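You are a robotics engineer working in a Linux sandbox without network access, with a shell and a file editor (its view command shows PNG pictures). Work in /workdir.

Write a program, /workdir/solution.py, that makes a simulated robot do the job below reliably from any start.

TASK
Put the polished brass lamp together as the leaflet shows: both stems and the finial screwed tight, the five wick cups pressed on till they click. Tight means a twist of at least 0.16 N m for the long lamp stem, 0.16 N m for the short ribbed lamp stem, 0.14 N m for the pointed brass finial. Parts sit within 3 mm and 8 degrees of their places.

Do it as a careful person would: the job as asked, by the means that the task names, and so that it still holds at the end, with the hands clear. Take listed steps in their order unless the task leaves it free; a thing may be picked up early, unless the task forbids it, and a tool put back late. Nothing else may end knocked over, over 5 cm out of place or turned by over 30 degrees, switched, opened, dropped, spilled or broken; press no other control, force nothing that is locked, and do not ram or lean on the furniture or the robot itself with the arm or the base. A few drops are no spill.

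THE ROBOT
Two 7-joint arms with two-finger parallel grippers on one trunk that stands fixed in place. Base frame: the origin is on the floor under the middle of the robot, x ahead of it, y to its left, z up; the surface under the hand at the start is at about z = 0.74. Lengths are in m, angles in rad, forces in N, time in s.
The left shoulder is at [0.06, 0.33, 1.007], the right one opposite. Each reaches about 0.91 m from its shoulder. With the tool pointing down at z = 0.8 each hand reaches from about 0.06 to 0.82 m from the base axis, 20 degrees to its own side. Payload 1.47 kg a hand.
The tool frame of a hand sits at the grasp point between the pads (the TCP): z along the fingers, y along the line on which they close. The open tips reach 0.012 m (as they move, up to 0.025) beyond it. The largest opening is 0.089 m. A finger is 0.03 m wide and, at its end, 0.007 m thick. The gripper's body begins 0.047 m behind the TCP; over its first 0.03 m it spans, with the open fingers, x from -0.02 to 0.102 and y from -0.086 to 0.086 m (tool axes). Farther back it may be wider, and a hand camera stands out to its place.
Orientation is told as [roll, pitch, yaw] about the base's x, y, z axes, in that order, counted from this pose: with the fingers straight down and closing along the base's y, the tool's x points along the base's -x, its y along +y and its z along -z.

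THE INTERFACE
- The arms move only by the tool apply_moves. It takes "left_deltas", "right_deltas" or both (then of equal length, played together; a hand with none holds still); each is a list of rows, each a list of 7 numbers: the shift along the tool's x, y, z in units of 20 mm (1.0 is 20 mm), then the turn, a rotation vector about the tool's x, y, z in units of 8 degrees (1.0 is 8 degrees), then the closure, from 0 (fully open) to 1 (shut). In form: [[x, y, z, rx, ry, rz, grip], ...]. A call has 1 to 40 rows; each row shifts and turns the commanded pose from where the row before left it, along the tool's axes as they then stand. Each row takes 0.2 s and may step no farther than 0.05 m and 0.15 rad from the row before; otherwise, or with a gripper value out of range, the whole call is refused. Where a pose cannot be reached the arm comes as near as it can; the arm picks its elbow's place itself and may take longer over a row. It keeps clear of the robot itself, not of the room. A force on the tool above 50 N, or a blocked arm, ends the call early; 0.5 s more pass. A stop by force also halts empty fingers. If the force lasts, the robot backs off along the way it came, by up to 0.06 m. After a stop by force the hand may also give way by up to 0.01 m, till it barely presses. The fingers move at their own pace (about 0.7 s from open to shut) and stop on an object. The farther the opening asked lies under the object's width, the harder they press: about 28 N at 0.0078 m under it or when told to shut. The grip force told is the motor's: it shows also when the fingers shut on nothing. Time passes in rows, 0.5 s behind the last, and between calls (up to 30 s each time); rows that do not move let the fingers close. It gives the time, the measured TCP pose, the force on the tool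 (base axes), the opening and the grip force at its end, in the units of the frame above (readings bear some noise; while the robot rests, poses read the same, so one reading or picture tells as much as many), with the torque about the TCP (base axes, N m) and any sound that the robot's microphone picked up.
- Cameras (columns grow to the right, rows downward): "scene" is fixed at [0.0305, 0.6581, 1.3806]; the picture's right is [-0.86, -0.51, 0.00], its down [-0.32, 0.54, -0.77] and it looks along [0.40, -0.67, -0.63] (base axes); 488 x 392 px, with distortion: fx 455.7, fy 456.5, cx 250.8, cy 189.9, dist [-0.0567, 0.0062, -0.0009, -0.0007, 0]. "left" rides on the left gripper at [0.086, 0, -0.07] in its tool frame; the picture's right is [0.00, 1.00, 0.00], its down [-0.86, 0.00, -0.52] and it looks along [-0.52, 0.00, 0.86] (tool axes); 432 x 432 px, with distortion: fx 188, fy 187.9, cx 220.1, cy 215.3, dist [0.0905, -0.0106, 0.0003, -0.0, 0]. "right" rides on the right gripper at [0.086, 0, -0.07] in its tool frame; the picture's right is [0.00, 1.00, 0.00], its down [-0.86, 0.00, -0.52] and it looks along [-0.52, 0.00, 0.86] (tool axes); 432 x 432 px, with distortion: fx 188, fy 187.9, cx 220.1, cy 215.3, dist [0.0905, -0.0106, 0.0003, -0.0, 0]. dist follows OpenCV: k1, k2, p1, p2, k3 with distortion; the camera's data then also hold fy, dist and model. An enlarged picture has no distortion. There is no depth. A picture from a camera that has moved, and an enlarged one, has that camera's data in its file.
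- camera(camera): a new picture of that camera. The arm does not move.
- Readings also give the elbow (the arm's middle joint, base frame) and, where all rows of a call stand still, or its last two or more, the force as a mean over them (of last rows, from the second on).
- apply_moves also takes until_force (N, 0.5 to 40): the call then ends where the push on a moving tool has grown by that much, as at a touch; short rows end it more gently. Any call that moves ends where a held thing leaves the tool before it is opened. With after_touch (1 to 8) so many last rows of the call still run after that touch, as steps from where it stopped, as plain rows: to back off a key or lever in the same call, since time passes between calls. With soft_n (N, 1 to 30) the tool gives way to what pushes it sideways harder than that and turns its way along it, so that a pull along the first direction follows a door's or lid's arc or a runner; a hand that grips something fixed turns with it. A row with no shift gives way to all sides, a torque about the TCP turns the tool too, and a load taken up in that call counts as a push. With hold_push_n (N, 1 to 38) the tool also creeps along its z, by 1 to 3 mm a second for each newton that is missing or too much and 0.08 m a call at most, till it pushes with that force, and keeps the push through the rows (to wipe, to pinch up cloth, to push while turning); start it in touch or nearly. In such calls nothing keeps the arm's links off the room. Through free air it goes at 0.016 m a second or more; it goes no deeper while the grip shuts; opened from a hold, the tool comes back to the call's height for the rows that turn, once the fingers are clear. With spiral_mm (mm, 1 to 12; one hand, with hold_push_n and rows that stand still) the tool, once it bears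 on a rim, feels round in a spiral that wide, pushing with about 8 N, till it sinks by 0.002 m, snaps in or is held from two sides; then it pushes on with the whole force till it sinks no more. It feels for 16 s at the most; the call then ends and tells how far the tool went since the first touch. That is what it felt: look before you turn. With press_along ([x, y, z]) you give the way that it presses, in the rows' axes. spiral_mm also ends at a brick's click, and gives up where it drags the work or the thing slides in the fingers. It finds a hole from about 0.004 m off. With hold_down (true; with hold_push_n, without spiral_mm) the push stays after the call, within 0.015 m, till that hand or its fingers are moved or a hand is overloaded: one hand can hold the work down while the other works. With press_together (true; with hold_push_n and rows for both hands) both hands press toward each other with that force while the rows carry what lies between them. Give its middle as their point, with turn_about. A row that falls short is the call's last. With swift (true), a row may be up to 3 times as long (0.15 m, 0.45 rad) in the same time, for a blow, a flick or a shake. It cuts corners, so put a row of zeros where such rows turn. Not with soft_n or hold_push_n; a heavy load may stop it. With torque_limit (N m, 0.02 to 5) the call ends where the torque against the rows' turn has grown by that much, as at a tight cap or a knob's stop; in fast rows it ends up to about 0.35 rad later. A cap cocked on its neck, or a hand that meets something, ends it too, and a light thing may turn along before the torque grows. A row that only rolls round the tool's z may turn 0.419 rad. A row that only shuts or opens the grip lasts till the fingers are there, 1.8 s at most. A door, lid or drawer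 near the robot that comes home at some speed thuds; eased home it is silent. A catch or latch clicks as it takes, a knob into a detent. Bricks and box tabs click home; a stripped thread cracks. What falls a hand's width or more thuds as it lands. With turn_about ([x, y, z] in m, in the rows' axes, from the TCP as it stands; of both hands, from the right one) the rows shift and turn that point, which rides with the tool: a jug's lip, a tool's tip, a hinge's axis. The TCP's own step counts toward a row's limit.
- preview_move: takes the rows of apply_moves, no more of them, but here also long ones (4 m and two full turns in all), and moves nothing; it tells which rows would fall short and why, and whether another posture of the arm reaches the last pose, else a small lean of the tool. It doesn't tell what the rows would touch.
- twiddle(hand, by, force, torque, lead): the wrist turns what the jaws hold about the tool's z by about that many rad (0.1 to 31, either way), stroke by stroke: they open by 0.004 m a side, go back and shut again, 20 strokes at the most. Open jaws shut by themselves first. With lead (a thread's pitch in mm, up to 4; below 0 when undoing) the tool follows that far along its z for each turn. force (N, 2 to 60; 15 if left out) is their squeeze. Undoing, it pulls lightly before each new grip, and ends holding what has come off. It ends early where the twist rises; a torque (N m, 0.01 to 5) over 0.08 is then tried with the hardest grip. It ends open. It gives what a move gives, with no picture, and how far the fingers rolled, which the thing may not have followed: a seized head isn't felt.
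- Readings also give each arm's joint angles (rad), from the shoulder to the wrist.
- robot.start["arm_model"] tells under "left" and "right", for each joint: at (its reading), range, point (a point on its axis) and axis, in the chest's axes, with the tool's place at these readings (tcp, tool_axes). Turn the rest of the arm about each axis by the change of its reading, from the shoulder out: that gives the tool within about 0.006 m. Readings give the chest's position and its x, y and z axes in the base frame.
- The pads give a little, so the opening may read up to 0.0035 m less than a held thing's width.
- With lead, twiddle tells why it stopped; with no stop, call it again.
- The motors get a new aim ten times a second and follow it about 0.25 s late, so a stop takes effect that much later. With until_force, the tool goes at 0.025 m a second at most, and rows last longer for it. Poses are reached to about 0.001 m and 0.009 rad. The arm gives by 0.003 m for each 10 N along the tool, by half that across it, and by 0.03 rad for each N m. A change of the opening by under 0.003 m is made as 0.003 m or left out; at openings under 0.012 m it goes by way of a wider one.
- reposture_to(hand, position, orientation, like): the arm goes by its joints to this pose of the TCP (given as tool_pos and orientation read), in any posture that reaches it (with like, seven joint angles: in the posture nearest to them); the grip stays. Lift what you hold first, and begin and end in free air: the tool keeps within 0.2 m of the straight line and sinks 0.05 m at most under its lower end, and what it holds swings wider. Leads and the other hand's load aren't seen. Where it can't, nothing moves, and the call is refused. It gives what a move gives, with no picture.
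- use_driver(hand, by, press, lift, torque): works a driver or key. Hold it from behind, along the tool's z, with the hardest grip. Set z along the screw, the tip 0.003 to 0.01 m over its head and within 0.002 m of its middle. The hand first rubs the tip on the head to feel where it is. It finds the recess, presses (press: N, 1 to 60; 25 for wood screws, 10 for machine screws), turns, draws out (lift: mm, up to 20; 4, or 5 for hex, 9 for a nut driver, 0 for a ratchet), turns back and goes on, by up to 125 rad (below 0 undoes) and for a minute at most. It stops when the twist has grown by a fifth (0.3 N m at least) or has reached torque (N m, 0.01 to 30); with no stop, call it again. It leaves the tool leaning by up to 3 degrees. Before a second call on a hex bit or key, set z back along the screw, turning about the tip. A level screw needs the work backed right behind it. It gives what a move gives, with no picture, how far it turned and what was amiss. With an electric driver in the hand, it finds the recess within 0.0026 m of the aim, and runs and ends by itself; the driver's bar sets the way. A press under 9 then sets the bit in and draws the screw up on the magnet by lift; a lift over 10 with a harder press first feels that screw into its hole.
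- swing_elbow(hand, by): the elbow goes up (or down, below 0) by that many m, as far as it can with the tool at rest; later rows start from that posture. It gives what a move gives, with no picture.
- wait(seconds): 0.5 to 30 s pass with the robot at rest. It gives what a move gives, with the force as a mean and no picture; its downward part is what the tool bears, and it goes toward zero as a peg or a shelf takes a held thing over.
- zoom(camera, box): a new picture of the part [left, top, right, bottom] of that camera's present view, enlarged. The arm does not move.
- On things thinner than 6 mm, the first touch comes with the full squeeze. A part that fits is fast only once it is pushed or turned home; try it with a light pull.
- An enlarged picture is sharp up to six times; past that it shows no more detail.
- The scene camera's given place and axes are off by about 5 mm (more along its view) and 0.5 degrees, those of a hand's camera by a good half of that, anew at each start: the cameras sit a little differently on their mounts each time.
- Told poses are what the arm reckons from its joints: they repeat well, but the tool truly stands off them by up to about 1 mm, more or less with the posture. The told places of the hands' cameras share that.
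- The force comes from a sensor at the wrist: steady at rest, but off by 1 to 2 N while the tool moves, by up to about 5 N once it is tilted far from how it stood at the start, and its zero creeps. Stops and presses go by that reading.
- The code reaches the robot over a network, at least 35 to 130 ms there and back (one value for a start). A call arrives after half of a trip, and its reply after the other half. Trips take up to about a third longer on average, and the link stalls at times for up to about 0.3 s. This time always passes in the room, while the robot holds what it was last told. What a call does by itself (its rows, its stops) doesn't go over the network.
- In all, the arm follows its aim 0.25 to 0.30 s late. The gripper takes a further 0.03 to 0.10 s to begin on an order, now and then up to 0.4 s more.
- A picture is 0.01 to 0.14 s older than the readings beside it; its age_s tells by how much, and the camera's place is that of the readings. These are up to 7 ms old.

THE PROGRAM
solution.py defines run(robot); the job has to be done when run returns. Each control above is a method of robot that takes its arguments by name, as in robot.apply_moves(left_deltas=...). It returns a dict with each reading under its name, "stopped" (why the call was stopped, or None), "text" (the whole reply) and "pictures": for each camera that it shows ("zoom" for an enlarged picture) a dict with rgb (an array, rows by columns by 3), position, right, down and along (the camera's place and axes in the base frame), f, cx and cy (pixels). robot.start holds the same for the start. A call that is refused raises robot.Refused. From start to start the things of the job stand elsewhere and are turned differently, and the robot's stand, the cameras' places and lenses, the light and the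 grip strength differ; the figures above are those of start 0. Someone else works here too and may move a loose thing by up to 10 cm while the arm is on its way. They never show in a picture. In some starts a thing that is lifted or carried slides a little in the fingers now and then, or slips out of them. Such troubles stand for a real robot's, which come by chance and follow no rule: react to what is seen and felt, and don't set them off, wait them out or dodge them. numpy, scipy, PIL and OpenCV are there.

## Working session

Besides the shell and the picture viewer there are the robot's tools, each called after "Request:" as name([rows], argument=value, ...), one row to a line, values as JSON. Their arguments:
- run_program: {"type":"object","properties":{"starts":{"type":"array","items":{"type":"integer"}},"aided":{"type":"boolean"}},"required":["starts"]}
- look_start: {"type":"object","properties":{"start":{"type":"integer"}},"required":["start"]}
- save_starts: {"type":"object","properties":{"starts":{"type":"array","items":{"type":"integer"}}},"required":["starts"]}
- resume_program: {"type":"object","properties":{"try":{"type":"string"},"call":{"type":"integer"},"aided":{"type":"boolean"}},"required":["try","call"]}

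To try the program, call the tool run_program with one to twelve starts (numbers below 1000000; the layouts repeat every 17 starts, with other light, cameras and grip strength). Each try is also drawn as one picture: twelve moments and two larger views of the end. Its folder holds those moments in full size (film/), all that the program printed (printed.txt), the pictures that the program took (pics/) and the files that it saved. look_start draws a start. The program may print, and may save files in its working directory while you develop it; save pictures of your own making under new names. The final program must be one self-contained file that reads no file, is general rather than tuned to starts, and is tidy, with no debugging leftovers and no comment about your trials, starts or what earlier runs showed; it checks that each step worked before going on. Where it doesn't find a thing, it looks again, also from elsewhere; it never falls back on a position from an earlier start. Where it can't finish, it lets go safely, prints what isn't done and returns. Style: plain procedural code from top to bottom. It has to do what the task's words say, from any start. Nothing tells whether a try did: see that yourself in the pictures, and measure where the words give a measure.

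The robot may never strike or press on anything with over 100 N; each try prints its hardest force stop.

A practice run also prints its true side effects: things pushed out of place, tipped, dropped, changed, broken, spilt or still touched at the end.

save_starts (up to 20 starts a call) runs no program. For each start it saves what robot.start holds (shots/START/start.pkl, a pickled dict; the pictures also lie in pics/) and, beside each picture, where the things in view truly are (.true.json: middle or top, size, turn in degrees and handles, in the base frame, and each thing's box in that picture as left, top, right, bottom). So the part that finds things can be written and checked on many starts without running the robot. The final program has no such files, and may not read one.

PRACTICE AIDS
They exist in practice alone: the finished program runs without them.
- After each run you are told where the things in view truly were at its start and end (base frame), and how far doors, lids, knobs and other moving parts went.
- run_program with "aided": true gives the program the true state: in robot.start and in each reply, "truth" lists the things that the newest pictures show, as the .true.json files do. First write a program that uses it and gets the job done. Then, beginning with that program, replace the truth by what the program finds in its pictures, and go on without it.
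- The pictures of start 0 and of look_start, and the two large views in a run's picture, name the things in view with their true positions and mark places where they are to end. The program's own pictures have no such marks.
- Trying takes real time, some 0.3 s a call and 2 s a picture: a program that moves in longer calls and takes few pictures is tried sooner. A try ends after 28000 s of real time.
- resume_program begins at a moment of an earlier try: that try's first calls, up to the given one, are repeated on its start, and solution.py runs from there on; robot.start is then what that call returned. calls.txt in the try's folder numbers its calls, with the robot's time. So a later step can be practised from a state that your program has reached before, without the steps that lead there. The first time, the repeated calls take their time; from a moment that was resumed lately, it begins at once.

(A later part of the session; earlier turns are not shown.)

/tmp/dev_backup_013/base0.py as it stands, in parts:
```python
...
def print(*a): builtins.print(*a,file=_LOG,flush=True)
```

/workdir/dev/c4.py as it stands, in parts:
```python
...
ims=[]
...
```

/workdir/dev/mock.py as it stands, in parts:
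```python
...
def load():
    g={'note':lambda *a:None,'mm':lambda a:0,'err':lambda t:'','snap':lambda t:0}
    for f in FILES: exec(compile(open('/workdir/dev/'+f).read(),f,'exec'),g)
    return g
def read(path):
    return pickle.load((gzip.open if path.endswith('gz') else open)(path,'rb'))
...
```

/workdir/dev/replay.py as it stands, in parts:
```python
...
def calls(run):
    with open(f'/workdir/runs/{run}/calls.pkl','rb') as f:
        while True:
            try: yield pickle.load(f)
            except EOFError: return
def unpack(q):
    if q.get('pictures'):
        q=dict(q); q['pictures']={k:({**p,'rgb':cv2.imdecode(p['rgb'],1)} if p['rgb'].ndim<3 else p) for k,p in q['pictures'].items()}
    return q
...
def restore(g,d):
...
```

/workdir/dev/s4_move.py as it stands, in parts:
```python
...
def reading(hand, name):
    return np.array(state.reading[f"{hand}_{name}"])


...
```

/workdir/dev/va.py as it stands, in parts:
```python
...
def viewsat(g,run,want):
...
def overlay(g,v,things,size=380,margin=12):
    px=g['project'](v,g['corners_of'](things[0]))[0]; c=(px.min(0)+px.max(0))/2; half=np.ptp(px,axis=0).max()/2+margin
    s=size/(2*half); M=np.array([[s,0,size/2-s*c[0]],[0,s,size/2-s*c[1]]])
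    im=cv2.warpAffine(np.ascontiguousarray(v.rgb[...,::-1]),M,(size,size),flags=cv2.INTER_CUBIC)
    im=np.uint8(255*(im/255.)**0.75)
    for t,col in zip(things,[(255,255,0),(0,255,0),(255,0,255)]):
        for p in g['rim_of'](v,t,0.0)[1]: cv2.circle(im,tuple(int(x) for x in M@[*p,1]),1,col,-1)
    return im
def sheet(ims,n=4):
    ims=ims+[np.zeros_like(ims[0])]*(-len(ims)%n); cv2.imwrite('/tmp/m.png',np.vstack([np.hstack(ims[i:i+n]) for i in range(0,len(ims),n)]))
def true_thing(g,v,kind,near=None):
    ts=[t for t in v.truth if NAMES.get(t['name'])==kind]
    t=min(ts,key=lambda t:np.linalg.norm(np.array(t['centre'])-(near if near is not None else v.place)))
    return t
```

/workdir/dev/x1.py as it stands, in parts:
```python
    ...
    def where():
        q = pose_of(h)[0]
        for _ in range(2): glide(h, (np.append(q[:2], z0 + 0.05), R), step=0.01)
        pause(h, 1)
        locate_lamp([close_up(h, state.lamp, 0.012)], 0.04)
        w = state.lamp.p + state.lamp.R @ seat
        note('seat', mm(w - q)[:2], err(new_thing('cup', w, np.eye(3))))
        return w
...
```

```bash
cd /workdir/dev; cat s2_see.py
```

```text
# ---------------------------------------------------------------- pictures

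CAMERA_PLACE = np.array([0.086, 0.0, -0.07])
CAMERA_AXES = np.array([[0.0, 1.0, 0.0], [-0.856, 0.0, -0.517], [-0.517, 0.0, 0.856]])
WOOD_COLOUR = np.array([0.22, 0.33])
BRASS_YELLOW = 0.58


def colours(rgb):
    """Redness and yellowness of each pixel; neither depends on how bright the light is."""
    soft = cv2.GaussianBlur(rgb.astype(np.float32), (0, 0), 0.8) + 6
    return np.log(soft[..., 0] / soft[..., 1]), np.log(soft[..., 1] / soft[..., 2]), soft


def colour_cast(rgb):
    """How far the table right beside the felt board is off the colour of wood; None if too little of it shows."""
    red, yellow, soft = colours(rgb)
    felt = largest_patch((red - yellow > 0.35) & (soft[..., 0] > 40))
    if felt.sum() < 10000:
        return None
    board = cv2.fillConvexPoly(np.zeros(felt.shape, np.uint8), cv2.convexHull(cv2.findNonZero(np.uint8(felt))), 1)
    distance = cv2.distanceTransform(1 - board, cv2.DIST_L2, 5)
    wood = (distance > 8) & (distance < 36) & (soft[..., 1] > 50) & (red - yellow < 0.2)
    return np.array([np.median(red[wood]), np.median(yellow[wood])]) - WOOD_COLOUR if wood.sum() > 3000 else None


def make_view(hand, picture, width):
    """Sorts the pixels of an undistorted picture into brass, background and unknown."""
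    view = Record(hand=hand, told_place=np.array(picture["position"]), f=picture["f"],
                  told_axes=np.array([picture["right"], picture["down"], picture["along"]]),
                  lens=np.array([[picture["f"], 0, picture["cx"]], [0, picture["f"], picture["cy"]], [0, 0, 1]]))
    aim_view(view)
    red, yellow, soft = colours(picture["rgb"])
    cast = np.median(state.casts[hand] or [(0, 0)], axis=0)
    red, yellow = red - cast[0], yellow - cast[1]
    brass = (yellow > BRASS_YELLOW) & (soft[..., 0] > 28)
    view.blue = np.uint8(np.minimum(soft[..., 2], 255))
    view.cue = np.int16(16 * (soft[..., 1] - np.exp(BRASS_YELLOW + cast[1]) * soft[..., 2]))
    view.dark = soft[..., 0] < 45
    view.felt = (red > 0.36) & (yellow < 0.2) & (soft[..., 0] > 40)
    view.wood = (abs(red - WOOD_COLOUR[0]) < 0.1) & (abs(yellow - WOOD_COLOUR[1]) < 0.12) & (soft[..., 0] > 60)
    patches, count = ndimage.label(~brass & (soft[..., 1] > 195) & (red < 0.13))
    rim = ndimage.grey_dilation(patches, size=9) * (patches == 0)
    on_brass = np.bincount(rim[brass], minlength=count + 1) > 0.3 * np.bincount(rim.ravel(), minlength=count + 1)
    whole = cv2.morphologyEx(np.uint8(brass | (on_brass[patches] & (patches > 0))), cv2.MORPH_CLOSE,
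                             cv2.getStructuringElement(cv2.MORPH_ELLIPSE, (7, 7)))
    view.glare = ndimage.binary_fill_holes(whole) & ~brass & ~view.felt
    view.label = brass.astype(np.uint8)
    view.hidden = picture["rgb"].max(2) == 0
    view.hidden = cv2.morphologyEx(view.hidden.astype(np.uint8), cv2.MORPH_OPEN, np.ones((9, 9), np.uint8))
    view.hidden = cv2.dilate(view.hidden, np.ones((5, 5), np.uint8))
    tip = tip_reach(width)
    boxes = [box_corners((-0.03, 0.02), (-0.1, 0.1), (-0.07, -0.043))]
    for side in (-1, 1):
        boxes.append(box_corners((-0.018, 0.018), side * (width / 2 + np.array([-0.001, 0.016])), (-0.03, tip + 0.003)))
        boxes.append(box_corners((-0.018, 0.018), side * (width / 2 + np.array([-0.012, 0.045])), (-0.05, tip - 0.04)))
    for box in boxes:
        seen = (box - CAMERA_PLACE) @ CAMERA_AXES.T @ view.lens.T
        cv2.fillConvexPoly(view.hidden, cv2.convexHull(np.int32(seen[:, :2] / seen[:, 2:])), 1)
    view.hidden = view.hidden > 0
    view.label[view.glare] = np.where(patches[view.glare] > 0, SHINE, UNKNOWN)
    view.label[view.hidden] = UNKNOWN
    return view


def aim_view(view):
    """Corrects the told pose of the camera by what is known of its mount."""
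    mount = state.mount[view.hand]
    view.place = view.told_place + mount[:3] @ view.told_axes
    view.axes = rot(mount[3:]).T @ view.told_axes
    view.matrix = view.lens @ view.axes


def stitch(tiles, f):
    """Joins enlarged pictures from one camera pose into one wide picture."""
    cx, cy, size = 1.05 * f, 1.05 * f, (int(2.1 * f), int(1.45 * f))
    canvas = np.zeros((size[1], size[0], 3), np.uint8)
    for tile in tiles:
        scale = f / tile["f"]
        warp = np.array([[scale, 0, cx - scale * tile["cx"]], [0, scale, cy - scale * tile["cy"]]])
        part = cv2.warpAffine(tile["rgb"], warp, size, borderMode=cv2.BORDER_REPLICATE)
        inside = cv2.warpAffine(np.ones(tile["rgb"].shape[:2], np.uint8), warp, size, flags=cv2.INTER_NEAREST)
        fresh = (inside > 0) | ((cv2.dilate(inside, np.ones((9, 9), np.uint8)) > 0) & (canvas.max(2) == 0))
        canvas[fresh] = part[fresh]
    return {**tiles[0], "rgb": canvas, "f": f, "cx": cx, "cy": cy}


def project(view, points):
    seen = (points - view.place) @ view.matrix.T
    depth = np.maximum(seen[..., 2], 0.01)
    return seen[..., :2] / depth[..., None], depth


def sample(image, pixels, outside, smooth=False):
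    return cv2.remap(image, pixels.astype(np.float32), None, cv2.INTER_LINEAR if smooth else cv2.INTER_NEAREST,
                     borderMode=cv2.BORDER_CONSTANT, borderValue=outside)


def in_sight(view, point):
    pixel, depth = project(view, point)
    column, row = np.round(pixel).astype(int)
    rows, columns = view.label.shape
    return 0 <= column < columns and 0 <= row < rows and depth > 0.03 and not view.hidden[row, column]


# ---------------------------------------------------------------- fitting outlines

def draw(view, thing, shift=0.0):
    """The silhouette of a thing: its mask, the mask's corner in the picture, and the corners of its pieces."""
    points = corners_of(thing) + shift
    pixels = project(view, points)[0]
    size = np.array(view.label.shape[::-1])
    corner = np.clip(pixels.min(0) - 4, 0, size - 1).astype(int)
    far = np.clip(pixels.max(0) + 5, corner + 1, size).astype(int)
    mask = np.zeros((far - corner)[::-1], np.uint8)
    fine = np.int32((pixels - corner) * 16)
    hulls = []
    for start, end in zip(thing.shape.ends, thing.shape.ends[1:]):
        hulls.append(start + cv2.convexHull(fine[start:end], returnPoints=False).ravel())
        cv2.fillConvexPoly(mask, fine[hulls[-1]], 1, shift=4)
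    return mask, corner, points, pixels, hulls


def window(image, mask, corner):
    return image[corner[1]:corner[1] + mask.shape[0], corner[0]:corner[0] + mask.shape[1]]


def rim_of(view, thing, shift):
    """Evenly spaced points on the edge of a silhouette, with their pixels and outward directions."""
    mask, corner, points, pixels, hulls = draw(view, thing, shift)
    first = np.concatenate(hulls)
    second = np.concatenate([np.append(hull[1:], hull[0]) for hull in hulls])
    along = pixels[second] - pixels[first]
    length = np.hypot(along[:, 0], along[:, 1]) + 1e-9
    total = np.cumsum(length)
    marks = np.arange(0, total[-1], 0.0015 * view.f / project(view, middle_of(thing))[1])
    k = np.searchsorted(total, marks)
    share = (1 - (total[k] - marks) / length[k])[:, None]
    points = points[first[k]] * (1 - share) + points[second[k]] * share
    pixels, depth = project(view, points)
    outward = along[k, ::-1] * [1, -1] / length[k, None]
    free = sample(mask, (pixels + 2 * outward - corner)[None], 1)[0] == 0
    return points[free], pixels[free], outward[free], depth[free]


def find_edges(view, pixels, outward, reach):
    """How many pixels outward of each rim point the brass ends; NaN where no edge is within reach.

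    Also tells which points can be judged. The edge is placed by its yellowness or, where it shines white, by its blue.
    """
    def profile(image, steps, outside=0, smooth=False):
        return sample(image, pixels[:, None] + steps[..., None] * outward[:, None], outside, smooth)

    steps = np.arange(-reach - 1, reach + 2)
    label = profile(view.label, steps, UNKNOWN)
    inner, outer = (label == BRASS) | (label == SHINE), label == BACKGROUND
    edge = inner[:, :-3] & inner[:, 1:-2] & outer[:, 2:-1] & outer[:, 3:]
    places = steps[1:-2] + 0.5
    nearest = np.where(edge, abs(places), 1e3).argmin(1)
    white = label[np.arange(len(label)), nearest + 1] == SHINE
    near = places[nearest, None] + np.arange(-2.5, 3)
    cue = profile(view.cue, near, smooth=True) / 16
    cue[white] = np.maximum.accumulate(profile(view.blue, near + 1, smooth=True)[white, ::-1], 1)[:, ::-1]
    level = np.clip((cue - cue[:, -1:]) / np.maximum(cue[:, :1] - cue[:, -1:], 1), 0, 1)
    offset = places[nearest] - 3 + white + level.sum(1)
    judged = (label[:, reach - 1:reach + 4] < SHINE).all(1) & ~inner[:, reach + 1:reach + 5].all(1)
    blue = profile(view.blue, offset[:, None] + np.arange(8))
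    glaring = (blue[:, :4].max(1) > 1.15 * blue[:, 5:].max(1) + 10.0) & ~white
    return np.where(edge.any(1) & ~glaring, offset, np.nan), judged & ~glaring


def fit(thing, views, spread, slack=0.0006, reach=0.006, frame=np.eye(3)):
    """Moves a copy of the thing until its outline meets the edges of the brass in all views.

    spread tells how far it may shift along and turn about the axes of frame; slack, how far each
    camera may stand off its pose. The copy tells the share of its rim that was met (match), the
    length of that rim (seen) and where each view alone would put its middle (sightings).
    """
    start, thing = thing, copy_of(thing)
    views = [view for view in views if in_sight(view, middle_of(thing))] or views
    extra = np.zeros((len(views), 3))
    stiffness = np.diag(1 / np.concatenate([spread, np.tile([slack, slack, 0.0002], len(views))]))
    stiffness[:3, :3] = stiffness[:3, :3] @ frame.T
    stiffness[3:6, 3:6] = stiffness[3:6, 3:6] @ frame.T
    for reach in np.geomspace(reach, 0.0015, 5 + int(reach / 0.0015)):
        middle = middle_of(thing)
        rows = [stiffness]
        gaps = [-stiffness @ np.concatenate([middle - middle_of(start), rotvec(thing.R @ start.R.T), extra.ravel()])]
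        met, judged_count, weights = 0, 0, np.zeros(len(views))
        for k, view in enumerate(views):
            shift = extra[k, :2] @ view.axes[:2]
            points, pixels, outward, depth = rim_of(view, thing, shift)
            if len(points) == 0:
                continue
            offset, judged = find_edges(view, pixels, outward, int(reach * view.f / depth.mean()) + 3)
            normal = outward @ view.matrix[:2] - (outward * pixels).sum(1)[:, None] * view.matrix[2]
            scale = np.linalg.norm(normal, axis=1)
            normal /= scale[:, None]
            gap = offset * depth / scale - extra[k, 2]
            found = np.isfinite(gap)
            close = found & (abs(np.nan_to_num(gap)) < 0.0004 + 0.5 * depth / scale)
            met, judged_count, weights[k] = met + close.sum(), judged_count + (judged | close).sum(), close.sum()
            block = np.zeros((found.sum(), len(stiffness)))
            block[:, :3] = normal[found]
            block[:, 3:6] = np.cross(points[found] - shift - middle, normal[found])
            block[:, 6 + 3 * k:8 + 3 * k] = normal[found] @ view.axes[:2].T
            block[:, 8 + 3 * k] = 1
            weight = 1 / np.sqrt(1 + (gap[found] / (0.3 * reach)) ** 2) / 0.0006
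            rows.append(block * weight[:, None])
            gaps.append(gap[found] * weight)
        rows, gaps = np.vstack(rows), np.concatenate(gaps)
        step = np.linalg.solve(rows.T @ rows, rows.T @ gaps)
        thing.R = rot(step[3:6]) @ thing.R
        thing.p = middle + step[:3] - thing.R @ thing.shape.middle
        extra += step[6:].reshape(-1, 3)
    thing.match, thing.seen = met / max(judged_count, 1), met * 0.0015
    thing.sightings = [Record(view=view, shift=more[:2] @ view.axes[:2], growth=more[2], weight=weight)
                       for view, more, weight in zip(views, extra, weights)]
    return thing
```

```bash
cd /workdir/dev; cat lg; cat va.py | head -60; cat exp.py; ls ../runs | tail -12; ls ../runs/019_start115 | head -40; W=220 ./lg 019_start115 0 400 'load|calib' | tail -40
```

```text
#!/bin/bash
# lg run from to [exclude-regex]: the dev log between two call numbers
awk -F'[/ ]' -v a=$2 -v b=$3 '$2>=a && $2<=b' /workdir/runs/$1/dev.txt | grep -v "^[0-9/]* \(${4:-XXXX}\)" | cut -c1-${W:-200}
"""viewat(run, call): the view of a logged zoom, with the state of the last snapshot before it."""
from mock import *
from replay import *
import glob
NAMES={'wide drip dish':'dish','brass bead':'bead','five-armed lamp ring':'ring','five-lipped oil bowl':'bowl','long lamp stem':'long','short ribbed lamp stem':'short','small wick cup':'cup','pointed brass finial':'finial','brass lamp foot':'foot'}
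def viewsat(g,run,want):
    out={}; last=None
    snaps=sorted(glob.glob(f'/workdir/runs/{run}/snap_*.gz'))
    restore(g,read([s for s in snaps if int(s.split('snap_')[1][:4])<=min(want)][-1]))
    truth=None
    for i,(n,k,q) in enumerate(calls(run)):
        if 'left_tool_pos' in q: last=q
        truth=q.get('truth') or truth
        if i in want:
            pic=unpack(q)['pictures']['zoom']; h=k['camera']
            v=g['make_view'](h,pic,last[h+'_grip_width']); v.rgb=pic['rgb']; v.truth=truth; v.reading=last; out[i]=v
        if i>=max(want): return out
def overlay(g,v,things,size=380,margin=12):
    px=g['project'](v,g['corners_of'](things[0]))[0]; c=(px.min(0)+px.max(0))/2; half=np.ptp(px,axis=0).max()/2+margin
    s=size/(2*half); M=np.array([[s,0,size/2-s*c[0]],[0,s,size/2-s*c[1]]])
    im=cv2.warpAffine(np.ascontiguousarray(v.rgb[...,::-1]),M,(size,size),flags=cv2.INTER_CUBIC)
    im=np.uint8(255*(im/255.)**0.75)
    for t,col in zip(things,[(255,255,0),(0,255,0),(255,0,255)]):
        for p in g['rim_of'](v,t,0.0)[1]: cv2.circle(im,tuple(int(x) for x in M@[*p,1]),1,col,-1)
    return im
def sheet(ims,n=4):
    ims=ims+[np.zeros_like(ims[0])]*(-len(ims)%n); cv2.imwrite('/tmp/m.png',np.vstack([np.hstack(ims[i:i+n]) for i in range(0,len(ims),n)]))
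def true_thing(g,v,kind,near=None):
    ts=[t for t in v.truth if NAMES.get(t['name'])==kind]
    t=min(ts,key=lambda t:np.linalg.norm(np.array(t['centre'])-(near if near is not None else v.place)))
    return t
"""exp.py run snapname tail.py: builds a solution.py that restores a snapshot and runs experiment()."""
import sys,pickle,gzip,base64
import numpy as np
from replay import calls
from mock import FILES
run,snap,tail=sys.argv[1:4]
start=dict(next(calls(run))[2])
start['pictures']={k:{**p,'rgb':np.zeros_like(p['rgb'])} for k,p in start['pictures'].items()}
d=pickle.load(gzip.open(f'/workdir/runs/{run}/{snap}'))
blob=base64.b64encode(gzip.compress(pickle.dumps((start,d)))).decode()
src=''.join(open(f).read() for f in FILES)+open('dev_tail.py').read()
src+='''
import base64 as _b64
_START,_D=_pk.loads(_gz.decompress(_b64.b64decode(%r)))
def _run(robot):
    vars(state).update(_D); state.shapes=SHAPES
    for t in state.loose+state.mounted+[state.lamp]+list(state.held.values()):
        if t and t.shape is None: t.shape=SHAPES[t.kind]
    set_ground(state.floor.astype(float),state.bank.astype(float))
    state.reading.update(robot.start); robot.start=_START; state.robot=robot
    experiment()
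'''%blob+open(tail).read()
open('../solution.py','w').write(src); compile(src,'s','exec')
017_start47
018_start47
019_start102
019_start107
019_start110
019_start111
019_start112
019_start114
019_start115
019_start116
019_start117
019_start118
calls.pkl
calls.txt
dev.txt
film
film.png
pics
printed.txt
snap_0166_lay_out.gz
snap_0199_lay_out.gz
snap_0226_lay_out.gz
snap_0257_lay_out.gz
snap_0273_search.gz
snap_0422_lay_out.gz
snap_0455_lay_out.gz
snap_0459_mount.gz
snap_0488_mount.gz
snap_0517_mount.gz
snap_0617_mount.gz
snap_0632_search.gz
snap_0835_mount.gz
snap_0845_search.gz
snap_0994_mount.gz
snap_1029_mount.gz
snap_1059_mount.gz
snap_1059_search.gz
snap_1189_mount.gz
snap_1189_search.gz
snap_1319_mount.gz
snap_1319_search.gz
snap_1452_mount.gz
snap_1452_search.gz
snap_1610_mount.gz
snap_1610_search.gz
snap_1740_mount.gz
snap_1740_search.gz
snap_1898_mount.gz
snap_1898_search.gz
snap_2060_mount.gz
solution.py
187/184 absence 0.059 ERR[0.3 -0.6 0.4] t92/91
190/187 load [0.4 -0 1.2] ax [-0.005 -0.001] m 0.692 0.054 abs 0.037 ERR[0.4 -0.3 -0.8] t91/91 was ERR[0.4 -0.6 -0.1] t91/91
190/187 load [3.5 -0 3.6] ax [-0.027 -0.002] m 0.741 0.06 abs 0.031 ERR[0.6 -1.5 -2.1] t88/91 was ERR[0.4 -0.6 -0.1] t91/91
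190/188 SET DOWN [0.432 0.092 0.751] (2.75, [0 0.98 -0]) 0
196/192 load [0.2 0 -0.4] ax [-0.005 0] m 0.872 0.062 abs 0.006 ERR[-0.1 -0.4 0.4] t1/0 was ERR[0.7 -0.7 0] t0/0
196/192 load [-1 -0 -0] ax [0.001 0.001] m 0.902 0.069 abs 0.007 ERR[0.2 -0.5 -0.8] t0/0 was ERR[0.7 -0.7 0] t0/0
200/196 down True [0.2 0.3 1.5]
203/199 PICK right cup [0.3 -0.162 0.765] t 0
217/205 close [0.3 -0.6 -0] ax 0 m 0.841 0.104 abs 0.002 ERR[-0 0.2 -0.4] t0/0
225/210 gripped 35.3  [-0.2 0.2 0] [0.2 -1 0.7]
225/211 absence 0 ERR[-0 0.2 -0.4] t0/0
227/214 load [0.1 0 0.1] ax [-0 0] m 0.917 0.05 abs 0 ERR[0.3 -0.3 -0.9] t1/1 was ERR[0.4 -0.3 -0.8] t1/1
227/214 load [0.3 -0 -0] ax [0.001 0.004] m 0.97 0.048 abs 0 ERR[0.1 -0.3 -0.8] t1/1 was ERR[0.4 -0.3 -0.8] t1/1
227/215 SET DOWN [0.456 -0.268 0.751] (0, [0.007 0.002 -0]) 0
232/219 load [0.1 0.1 0.1] ax [-0.001 0] m 0.952 0.06 abs 0.003 ERR[0.1 0.1 -0.2] t0/0 was ERR[0.2 -0 -0] t0/0
232/219 load [0.5 0.2 -0.1] ax [-0.025 -0.001] m 0.951 0.058 abs 0.003 ERR[-0 0.1 0] t1/0 was ERR[0.2 -0 -0] t0/0
236/223 down True [-0.4 0.3 -0.1]
250/230 reposture right 0 [-0.583 -0.546 0.012 2.25 0.009 1.44 -0.571]
250/230 PICK right cup [0.284 -0.022 0.765] t 0
264/236 close [0.4 -1 -0] ax 0 m 0.833 0.105 abs 0.001 ERR[0.2 -0 -0.4] t0/0
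272/241 gripped 34.1  [0.1 -0.4 0] [-0.2 -0.6 0.4]
272/242 absence 0.001 ERR[0.2 -0.3 -0.4] t0/0
275/245 load [0 -0.1 -0.1] ax [0 0] m 1 0.042 abs 0 ERR[0 0.1 -0.1] t0/0 was ERR[0.1 0.2 -0.1] t0/0
275/245 load [0.1 -0.1 -0.1] ax [0.005 -0] m 1 0.044 abs 0 ERR[-0.1 0.1 -0.1] t0/0 was ERR[0.1 0.2 -0.1] t0/0
275/246 SET DOWN [0.264 -0.004 0.751] (-0, [-0.004 -0.002 0]) 0
278/250 load [0.1 -0 0.4] ax [-0 0] m 0.943 0.05 abs 0 ERR[-0 -0.4 -0.7] t0/0 was ERR[0.1 -0.3 -0.3] t0/0
278/250 load [0.6 -0.1 0.1] ax [-0.004 -0] m 1 0.051 abs 0 ERR[-0.5 -0.4 -0.4] t0/0 was ERR[0.1 -0.3 -0.3] t0/0
282/254 down True [0.4 0.6 -0.1]
285/257 PICK right short [0.238 -0.111 0.766] t 1.63 s 1.63 1 d 0.012 0
308/264 close [-0.2 -0.5 0.1] ax 0.003 m 0.962 0.189 abs 0 ERR[-0.7 0 0.1] t93/93
316/270 gripped 27.3  [0.3 0.3 0] [0.3 -0.1 0.2]
316/271 absence 0 ERR[0.1 0.1 0.1] t93/93
319/273 RETRY the short slipped out of the fingers
328/292 lamp [-0.1 -0.6] yaw -0.047 m 0.942 0.291 abs 0 ERR[-0.3 0.1 -0.4] t0/0
328/292 stock () missing (short)
359/341 lamp [-0.2 0.2] yaw 0.007 m 0.925 1.71 abs 0.009 ERR[-0.6 0.3 -0.4] t0/0
359/341 stock () missing (short)
378/369 lamp [0.3 -0.3] yaw 0.026 m 0.995 0.324 abs 0.005 ERR[-0.2 0.1 -0.4] t0/0
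378/369 stock () missing (short)
387/373 reposture right 0 [-0.583 -0.539 0.014 2.24 0.01 1.44 -0.572]
```

```bash
cd /workdir/dev; grep -n "lowered -5\|yaw -0.4" ../runs/019_start111/dev.txt | head; n=$(grep -n "lowered -5" ../runs/019_start111/dev.txt | head -1 | cut -d: -f1); sed -n "$((n-14)),$((n+6))p" ../runs/019_start111/dev.txt | cut -c1-200; cat ../runs/01[6-9]_start*/dev.txt | grep " lamp " | awk '{for(i=1;i<=NF;i++) if($i=="yaw") y=$(i+1); if (y>0.08||y<-0.08) print}' | cut -c1-160
```

```text
141:829/649 lamp [2.1 -1.2] yaw -0.466 m 0.77 0.246 abs 0.051 ERR[2.3 -1.1 -0] t0/0
145:838/658 lowered -5.1 of 8 [0.5 0.6] [0.4 -0.2 1.6]
788/618 twist 0.26 4 [0.2 -1.3 11.6] 1.61
788/618 PUT short True
793/623 lamp [0.8 -0.2] yaw -0.003 m 0.947 0.62 abs 0.001 ERR[0.3 -0.1 -0.5] t0/0
802/626 reposture right 0 [-0.585 -0.545 0.016 2.25 0.01 1.44 -0.578]
802/626 PICK right cup [0.405 -0.163 0.764] t 0.001
809/632 close [-0.5 0.3 -0] ax 0 m 0.773 0.087 abs 0 ERR[0.3 -0.4 -0.9] t0/0
820/639 gripped 35.7  [-0 -0.4 -0.3] [0.5 0.1 0.3]
820/640 absence 0 ERR[0.3 -0.8 -0.9] t0/1
829/648 load [0.1 0 0.6] ax [0 0] m 0.833 0.015 abs 0 ERR[0.1 -0.2 -1.4] t0/1 was ERR[0 -0.2 -0.9] t0/1
829/648 load [-3.9 0.2 1.7] ax [0.213 0.001] m 0.667 0.012 abs 0 ERR[-1 0.2 -2.9] t12/1 was ERR[0 -0.2 -0.9] t0/1
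829/649 lamp [2.1 -1.2] yaw -0.466 m 0.77 0.246 abs 0.051 ERR[2.3 -1.1 -0] t0/0
832/653 load [0.1 -0.1 0.2] ax [0 0] m 0.833 0.022 abs 0 ERR[0.5 -0.5 -0.9] t0/1 was ERR[0.3 -0.5 -0.8] t0/1
832/653 load [-0.1 -0.3 -0.4] ax [0.108 0] m 0.8 0.024 abs 0 ERR[1.2 -1.4 -0.4] t6/1 was ERR[0.3 -0.5 -0.8] t0/1
832/654 lamp [-0.7 0.2] yaw -0.045 m 0.829 0.262 abs 0.012 ERR[1.4 -1 -0.3] t0/0
838/658 lowered -5.1 of 8 [0.5 0.6] [0.4 -0.2 1.6]
838/659 SOUND (thud)
847/665 MISHAP the cup did not click
850/669 lamp [0.3 -0.8] yaw 0.574 m 0.872 0.642 abs 0.01 ERR[1.8 -1.6 0.1] t0/0
856/672 on seat cup 1.3 0 0.036
859/675 RETRY the cup did not click
869/695 lamp [-0.5 1.4] yaw 0.003 m 0.936 0.966 abs 0.001 ERR[1.3 -0.4 0.2] t0/0
1070/865 lamp [-9.3 -4.1] yaw -0.127 m 0.909 0.556 abs 0.001 ERR[0.3 0.4 0.2] t0/0
1282/1061 lamp [-2.3 1] yaw -0.1 m 0.759 0.184 abs 0.025 ERR[-0.6 0.5 -0.2] t0/0
1481/1242 lamp [-4.9 2.8] yaw -0.105 m 0.835 0.174 abs 0.002 ERR[-0.6 1.8 -0.7] t0/0
1511/1255 lamp [-4.6 0.6] yaw 0.107 m 0.785 0.176 abs 0.002 ERR[-1.1 1.3 -0.5] t0/0
1540/1270 lamp [-1.1 -3.7] yaw 0.109 m 0.959 0.213 abs 0.001 ERR[-0.2 0.5 -0.3] t0/0
1599/1312 lamp [-0.9 0.7] yaw -0.104 m 0.859 0.174 abs 0.002 ERR[-0.9 1.6 -0.7] t0/0
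1628/1325 lamp [-2.6 -1.1] yaw 0.104 m 0.829 0.182 abs 0.002 ERR[-0.5 1.4 -0.8] t0/0
1683/1349 lamp [-7.3 -5.9] yaw -0.119 m 0.963 0.274 abs 0.001 ERR[-0 1.2 -0.2] t0/0
1745/1395 lamp [-9.7 -3.3] yaw -0.095 m 0.841 0.174 abs 0.002 ERR[-1.2 1.2 -0.7] t0/0
1804/1421 lamp [-5.3 -0.7] yaw 0.088 m 0.815 0.184 abs 0.001 ERR[-0.7 1.6 -0.6] t0/0
1925/1496 lamp [-5.7 -0.5] yaw 0.099 m 0.741 0.15 abs 0.005 ERR[-0.5 1.4 -0.6] t0/0
1954/1509 lamp [-5.1 -1.8] yaw -0.081 m 0.916 0.147 abs 0.002 ERR[-0.5 1.7 -0.6] t0/0
1984/1524 lamp [-3 -3.3] yaw -0.1 m 0.951 0.264 abs 0.001 ERR[-0.5 1.1 -0.2] t0/0
2131/1608 lamp [-4.1 0.8] yaw -0.125 m 0.959 0.28 abs 0.001 ERR[-0.5 1.2 -0.3] t0/0
1219/1000 lamp [0.4 -1.2] yaw -0.126 m 0.904 0.411 abs 0 ERR[0 0.5 -0.2] t0/0
1073/910 lamp [12.3 2.2] yaw -0.38 m 0.963 0.314 abs 0.014 ERR[0.6 -0.5 -0.9] t0/0
919/749 lamp [-0.7 2] yaw 0.089 m 0.821 0.24 abs 0.031 ERR[0.6 1.6 -1] t0/0
1150/944 lamp [0.2 1.5] yaw 0.115 m 0.886 0.43 abs 0.001 ERR[0.9 0.3 -0.7] t0/0
1178/928 lamp [1 -0.7] yaw -0.102 m 0.951 0.434 abs 0 ERR[0.2 0.4 -0.3] t0/0
956/774 lamp [-9.6 4.9] yaw -0.142 m 0.822 0.236 abs 0.024 ERR[0.8 -0.2 -0.7] t0/0
1244/1027 lamp [-15.7 -1.5] yaw -0.372 m 0.888 1.93 abs 0.002 ERR[0.6 -0.2 -1.1] t0/0
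1439/1180 lamp [-8.4 -1.7] yaw -0.188 m 0.904 0.309 abs 0.001 ERR[1 1 -0.7] t0/0
697/602 lamp [-0.8 0.1] yaw 0.157 m 0.888 0.214 abs 0 ERR[-0.6 -0 -0.2] t0/0
1381/1229 lamp [0.5 -0.3] yaw -0.178 m 0.938 0.384 abs 0.008 ERR[-0.8 0.5 -0.2] t0/0
588/502 lamp [-0.1 -1.1] yaw 0.129 m 1 0.219 abs 0 ERR[0.5 -1.4 -0.2] t0/0
1085/953 lamp [-1.3 1.5] yaw -0.097 m 0.805 0.21 abs 0.01 ERR[-1.2 1.7 -0.4] t0/0
1154/1023 lamp [0.6 -2.3] yaw -0.082 m 0.854 0.308 abs 0.024 ERR[-0.7 -1.4 0] t0/0
1304/1150 lamp [-0.5 1.7] yaw 0.129 m 0.801 0.296 abs 0.009 ERR[-1 0.1 -0.1] t0/0
1355/1194 lamp [1.2 -0.3] yaw -0.107 m 0.927 0.536 abs 0 ERR[0.1 -0.1 -0.1] t0/0
658/535 lamp [-0.3 0.4] yaw 0.154 m 0.938 0.206 abs 0 ERR[-0.8 0.1 -0.2] t0/0
937/744 lamp [0.1 1.5] yaw 0.102 m 0.732 0.254 abs 0.024 ERR[0.8 0.9 0.1] t0/0
1011/789 lamp [-2.1 3] yaw -0.112 m 0.866 0.28 abs 0.047 ERR[-0.2 -0.7 0.1] t0/0
927/703 lamp [0.1 13.5] yaw -0.132 m 0.869 0.268 abs 0.018 ERR[1 1.3 -0.6] t0/0
1005/750 lamp [-3 13.7] yaw -0.166 m 0.836 0.252 abs 0.001 ERR[0.2 0.9 -0.5] t0/0
1234/923 lamp [0.7 -0.4] yaw -0.123 m 0.893 0.44 abs 0 ERR[-0.2 1 -1] t0/0
1034/5 lamp [-11.1 -1.9] yaw -0.169 m 0.869 0.428 abs 0.026 ERR[-0.6 1.4 -0.1] t0/0
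1142/98 lamp [0.2 0] yaw 0.125 m 0.83 0.418 abs 0.033 ERR[-0.7 1.4 0.1] t0/0
1187/138 lamp [-0.3 -0.5] yaw 0.202 m 0.821 0.378 abs 0.029 ERR[-0.7 0.9 0] t0/0
1442/356 lamp [-2.3 -2.9] yaw 0.111 m 0.84 0.408 abs 0.034 ERR[-0.4 1.3 0.1] t0/0
1467/379 lamp [0.1 -0.7] yaw 0.126 m 0.84 0.33 abs 0.022 ERR[-0.2 0.6 -0.2] t0/0
1546/448 lamp [0.5 -0] yaw 0.141 m 0.834 0.294 abs 0.016 ERR[-0.3 1.4 -0] t0/0
1567/468 lamp [0.2 -0.6] yaw 0.135 m 0.806 0.225 abs 0.01 ERR[-0.2 0.9 -0.4] t0/0
1034/4 lamp [-11.3 -1.7] yaw -0.173 m 0.849 0.522 abs 0.032 ERR[-0.7 1.6 0.3] t0/0
930/712 lamp [4.4 11.7] yaw -0.174 m 0.824 0.627 abs 0.016 ERR[1.9 -0.8 0.6] t0/0
997/896 lamp [12.7 1.6] yaw -0.225 m 0.84 0.55 abs 0.015 ERR[1 -0.2 0.1] t0/0
1133/999 lamp [12.3 -4.7] yaw -0.162 m 0.859 0.706 abs 0.021 ERR[0.4 -1.1 -0.1] t0/0
284/292 lamp [0.4 0.2] yaw 0.099 m 0.895 1.21 abs 0.003 ERR[-0.5 1.7 -0.2] t0/0
697/588 lamp [-0.4 2.4] yaw -0.126 m 0.909 0.316 abs 0 ERR[-1.2 2.4 0.2] t0/0
829/649 lamp [2.1 -1.2] yaw -0.466 m 0.77 0.246 abs 0.051 ERR[2.3 -1.1 -0] t0/0
850/669 lamp [0.3 -0.8] yaw 0.574 m 0.872 0.642 abs 0.01 ERR[1.8 -1.6 0.1] t0/0
1081/879 lamp [-0.2 -0] yaw -0.081 m 0.898 0.728 abs 0.009 ERR[-1.5 -0.7 0.1] t1/0
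556/482 lamp [-0.3 0.2] yaw -0.114 m 0.937 0.266 abs 0 ERR[0.5 0.8 -0.2] t0/0
714/597 lamp [-0.3 -0.1] yaw 0.084 m 0.929 0.254 abs 0 ERR[0.7 0.7 -0.2] t0/0
936/763 lamp [0.8 -1.3] yaw -0.406 m 0.709 0.212 abs 0.047 ERR[1.2 -0.4 -0] t0/0
939/768 lamp [-0.6 0.7] yaw 0.408 m 0.857 0.287 abs 0.01 ERR[0.5 0.3 0.3] t0/0
823/835 lamp [-0.7 0.4] yaw -0.182 m 0.944 0.254 abs 0 ERR[-0.5 0.6 -0.4] t0/0
969/1019 lamp [0.3 1.1] yaw -0.131 m 0.948 0.219 abs 0 ERR[0.6 1.1 -0.3] t0/0
1719/2060 lamp [-0.3 -0.7] yaw 0.134 m 0.918 0.267 abs 0.004 ERR[-0.3 0.9 -0.4] t0/0
647/525 lamp [0.3 1.1] yaw 0.12 m 0.815 0.272 abs 0.008 ERR[0.1 1.4 -0.2] t0/0
944/753 lamp [0.2 -0.3] yaw 0.102 m 0.835 0.578 abs 0.018 ERR[1.5 -0.1 0] t0/0
1014/798 lamp [11 0.6] yaw -0.177 m 0.8 0.558 abs 0.007 ERR[1.2 -0.5 -0] t0/0
936/717 lamp [0.2 10.4] yaw -0.221 m 0.801 0.526 abs 0.025 ERR[2.4 -0.8 0.1] t0/0
568/487 lamp [0.6 1.5] yaw 0.124 m 0.876 0.244 abs 0.001 ERR[0.2 1.1 0.6] t0/0
810/676 lamp [1.9 -1.5] yaw -0.392 m 0.766 0.22 abs 0.046 ERR[1 -0.4 0.6] t0/0
812/681 lamp [-0.1 0.7] yaw 0.392 m 0.833 0.262 abs 0.003 ERR[0.8 0.3 0.8] t0/0
961/802 lamp [-5.1 8.2] yaw -0.26 m 0.843 0.459 abs 0.043 ERR[0.6 1.9 0.9] t0/0
1033/851 lamp [-15.9 6.8] yaw -0.321 m 0.866 0.65 abs 0.023 ERR[-0.9 1.8 0.8] t1/0
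```

```bash
cd /workdir/dev; grep -l "lamp .* yaw -0.406\|lamp .* yaw -0.392" ../runs/01[6-9]_start*/dev.txt; cat mock.py | head -50; cat c16.py
```

```text
../runs/019_start114/dev.txt
../runs/019_start118/dev.txt
"""Runs the planner on a kinematic stand-in for the robot, from a snapshot."""
import sys,time,gzip,pickle,glob
import numpy as np
from replay import restore
FILES=['s1_base.py','s2_see.py','s3_find.py','s4_move.py','s5_look.py','s6_work.py','s7_lamp.py']
np.set_printoptions(precision=2,suppress=True,linewidth=200)
def load():
    g={'note':lambda *a:None,'mm':lambda a:0,'err':lambda t:'','snap':lambda t:0}
    for f in FILES: exec(compile(open('/workdir/dev/'+f).read(),f,'exec'),g)
    return g
def read(path):
    return pickle.load((gzip.open if path.endswith('gz') else open)(path,'rb'))
class Mock:
    class Refused(Exception): pass
    def __init__(s,g,log):
        s.g=g; s.st=g['state']; s.log=log; s.width=0.03; s.t=0
        s.q={h:np.array(s.st.reading[h+'_joint angles']) for h in g['HANDS']}
        s.cmd={h:g['posture'](h,s.q[h])[:2] for h in g['HANDS']}; s.w={h:s.st.reading[h+'_grip_width'] for h in g['HANDS']}
        s.st.reading.update(s.reply())
    def short(s,m):
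        if s.t>getattr(s,'ts',-99)+60: s.log(m); s.ts=s.t
    def reply(s,stopped=None):
        r={'stopped':stopped,'text':'','clock':s.t}
        for h in s.q:
            p,R=s.g['posture'](h,s.q[h])[:2]; M=R@s.g['FINGERS_DOWN'].T
            r[h+'_tool_pos']=p; r[h+'_orientation']=[np.arctan2(M[2,1],M[2,2]),-np.arcsin(M[2,0]),np.arctan2(M[1,0],M[0,0])]
            r[h+'_joint angles']=s.q[h]; r[h+'_grip_width']=s.w[h]; r[h+'_wrist_force']=[0,0,0]; r[h+'_ft_torque']=[0,0,0]
        return r
    def apply_moves(s,**k):
        g=s.g
        for h in s.q:
            for row in k.get(h+'_deltas',[]):
                p,R=s.cmd[h]; row=np.array(row); s.t+=0.2
                assert np.linalg.norm(row[:3])*0.02<=0.0501 and np.linalg.norm(row[3:6])*np.radians(8)<=(0.15 if abs(row[[3,4]]).max()>1e-9 else 0.419),row
                for f in (0.5,1):
                    pose=(p+R@row[:3]*0.02*f,R@g['rot'](row[3:6]*np.radians(8)*f))
                    q=s.q[h]
                    for _ in range(8):
                        P,Q,pts,ax=g['posture'](h,q); e=np.concatenate([pose[0]-P,g['rotvec'](pose[1]@Q.T)])
                        if np.linalg.norm(e)<1e-5: break
                        J=np.vstack([np.cross(ax,P-pts).T,ax.T]); q=q+J.T@np.linalg.solve(J@J.T+1e-6*np.eye(6),e)
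                    lim=s.st.arms[h].range
                    if np.linalg.norm(e)>1e-3 or (q<lim[:,0]).any() or (q>lim[:,1]).any(): s.short(f'!SHORT {h} {q}')
                    s.q[h]=q
                s.cmd[h]=pose; s.w[h]=s.width if row[6]>0.99 else 0.089*(1-row[6])
        s.t+=0.7
        return s.reply()
    def preview_move(s,**k): return {}
    def reposture_to(s,hand,position,orientation,like):
        g=s.g; q=np.array(like,float); pose=(np.array(position),g['rot']([0,0,orientation[2]])@g['FINGERS_DOWN'])
from va import *
g=load(); restore(g,read('/workdir/runs/016_start47/snap_0794_mount.gz')); st=g['state']
views=[]; tiles=[]
for i,(n,k,q) in enumerate(calls('018_start47')):
    if 54<=i<=72 and n=='zoom':
        tiles.append(unpack(q)['pictures']['zoom'])
        if len(tiles)==6:
            pic=g['stitch'](tiles,560.0); v=g['make_view'](k['camera'],pic,0.0486); v.rgb=pic['rgb']; views.append(v); tiles=[]
print([v.place for v in views])
th=g['new_thing']('cup',[0.2637,-0.005,0.751],np.eye(3))
free=g['fit'](th,views,g['FREE'],0.001,reach=0.004); flat=g['fit'](th,views,g['LEVEL'],0.001,reach=0.004)
for t in(free,flat,g['settle_level'](free,views,0.001)): print(g['middle_of'](t)*1e3,g['tilt_of'](t),t.match,t.seen,[s.shift*1e3 for s in t.sightings])
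ims=[overlay(g,v,[flat,free]) for v in views]
for v in views:
    v.rgb=np.array([[60,60,60],[255,200,0],[255,255,255],[255,0,255]],np.uint8)[v.label]; ims.append(overlay(g,v,[flat,free]))
sheet(ims)
```

```bash
cd /workdir/dev; cat > c17.py <<'E'
from va import *
g=load(); st=g['state']; ims=[]
for run,call in (('019_start111',649),('019_start114',763),('019_start118',676)):
    v=viewsat(g,run,[call])[call]; lamp=st.lamp
    r=v.reading; h=v.hand; st.reading.update(r)
    t=true_thing(g,v,'cup',np.array(r[h+'_tool_pos'])); cup=g['new_thing']('cup',np.array(t['centre'])-[0,0,0.013],np.eye(3))
    g['hide'](v,cup)
    print(run,'prior yaw',g['yaw_of'](lamp),'true',[(t['name'][:12],t.get('turn')) for t in v.truth if 'ring' in t['name']])
    best=g['fit'](lamp,[v],[0.03,0.03]+g['LEVEL'][2:],0.0003,0.006)
    print(' first',g['yaw_of'](best),best.match,best.seen,g['absence'](best,[v]))
    alts=[]
    for turn in (0,-0.25,0.25,0.5):
        a=g['fit'](g['copy_of'](best,R=g['rot'](g['UP']*turn*g['FIFTH'])@best.R),[v],g['LEVEL'],0.0003,0.01); alts.append(a)
        print('  ',turn,round(g['yaw_of'](a),3),round(a.match,2),round(a.seen,3),round(g['absence'](a,[v]),3))
    ims.append(overlay(g,v,[best,max(alts,key=lambda t:t.seen)],520))
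    v.rgb=np.array([[60,60,60],[255,200,0],[255,255,255],[255,0,255]],np.uint8)[v.label]; ims.append(overlay(g,v,[best],520))
sheet(ims[::2]+ims[1::2],3)
E
python3 c17.py
```

```text
019_start111 prior yaw 1.9801188025441183 true [('five-armed l', None)]
 first 1.9847546374624998 0.7487179487179487 0.219 0.020602142236804014
   0 1.983 0.79 0.228 0.02
   -0.25 1.514 0.78 0.254 0.051
   0.25 2.528 0.67 0.208 0.052
   0.5 2.77 0.75 0.248 0.051
019_start114 prior yaw -0.6024823418070938 true [('five-armed l', None)]
 first -0.5965372327180951 0.7142857142857143 0.18 0.015951843491346877
   0 -0.605 0.74 0.192 0.016
   -0.25 -1.008 0.71 0.208 0.047
   0.25 -0.607 0.74 0.189 0.016
   0.5 0.009 0.68 0.19 0.046
019_start118 prior yaw 0.6566933144462881 true [('five-armed l', None)]
 first 0.6757909697363703 0.7382198952879581 0.2115 0.021478236022478333
   0 0.674 0.74 0.212 0.018
   -0.25 0.264 0.76 0.22 0.045
   0.25 1.317 0.65 0.194 0.056
   0.5 1.316 0.64 0.19 0.056
```

View /tmp/m.png

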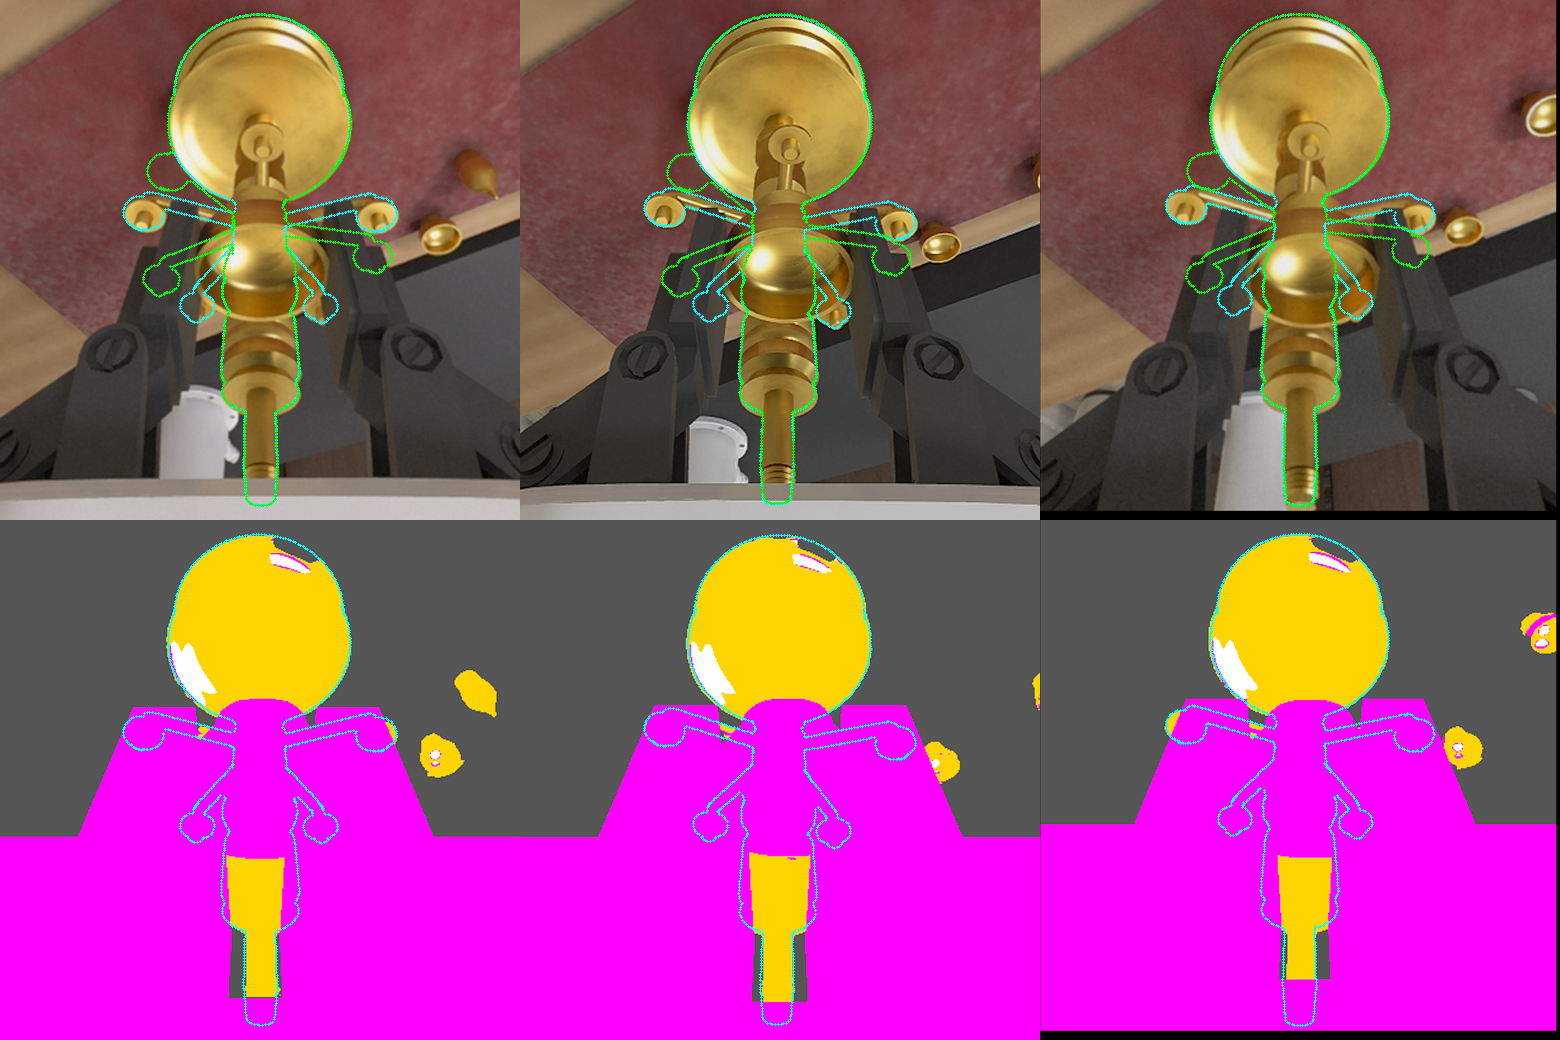

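```bash
cd /workdir/dev; cat ../runs/01[4-9]_start*/dev.txt | grep " lowered [-0-9]" | awk '{print $3}' | sort -n | head -8 | tr '\n' ' '; echo; cat ../runs/01[4-9]_start*/dev.txt | grep " lowered again" | awk '{print $4}' | sort -n | head -8 | tr '\n' ' '
cat > c18.py <<'E'
from va import *
g=load(); restore(g,read('/workdir/runs/019_start115/snap_0273_search.gz')); st=g['state']
views=[]; tiles=[]
for i,(n,k,q) in enumerate(calls('019_start115')):
    if 'left_tool_pos' in q: last=q
    if 274<=i<=345 and n=='zoom':
        tiles.append(unpack(q)['pictures']['zoom'])
        if len(tiles)==6:
            pic=g['stitch'](tiles,560.0); v=g['make_view'](k['camera'],pic,last[k['camera']+'_grip_width']); v.rgb=pic['rgb']; views.append(v); tiles=[]
    if i>345: break
pickle.dump(views,open('/tmp/v115.pkl','wb'))
print([v.place for v in views])
xs=np.where(st.table[:,350-47])[0]; print('table x from',xs.min()*0.002)
ims=[cv2.resize(np.ascontiguousarray(v.rgb[...,::-1]),None,fx=0.6,fy=0.6) for v in views[:4]]
sheet(ims,2)
E
python3 c18.py
```

```text
-5.1 -2.2 -0.9 -0.8 -0.6 -0.5 -0.4 -0.4 
-4.6 -3.1 -2.9 -1.8 -1.4 -1.2 -1.1 -1.1 [array([ 0.19, -0.19,  1.05]), array([ 0.35, -0.11,  1.05]), array([ 0.25, -0.27,  1.11]), array([ 0.23, -0.09,  1.11]), array([ 0.46, -0.1 ,  1.11]), array([ 0.55, -0.14,  1.11]), array([ 0.5 , -0.42,  1.09])]
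table x from 0.184
```

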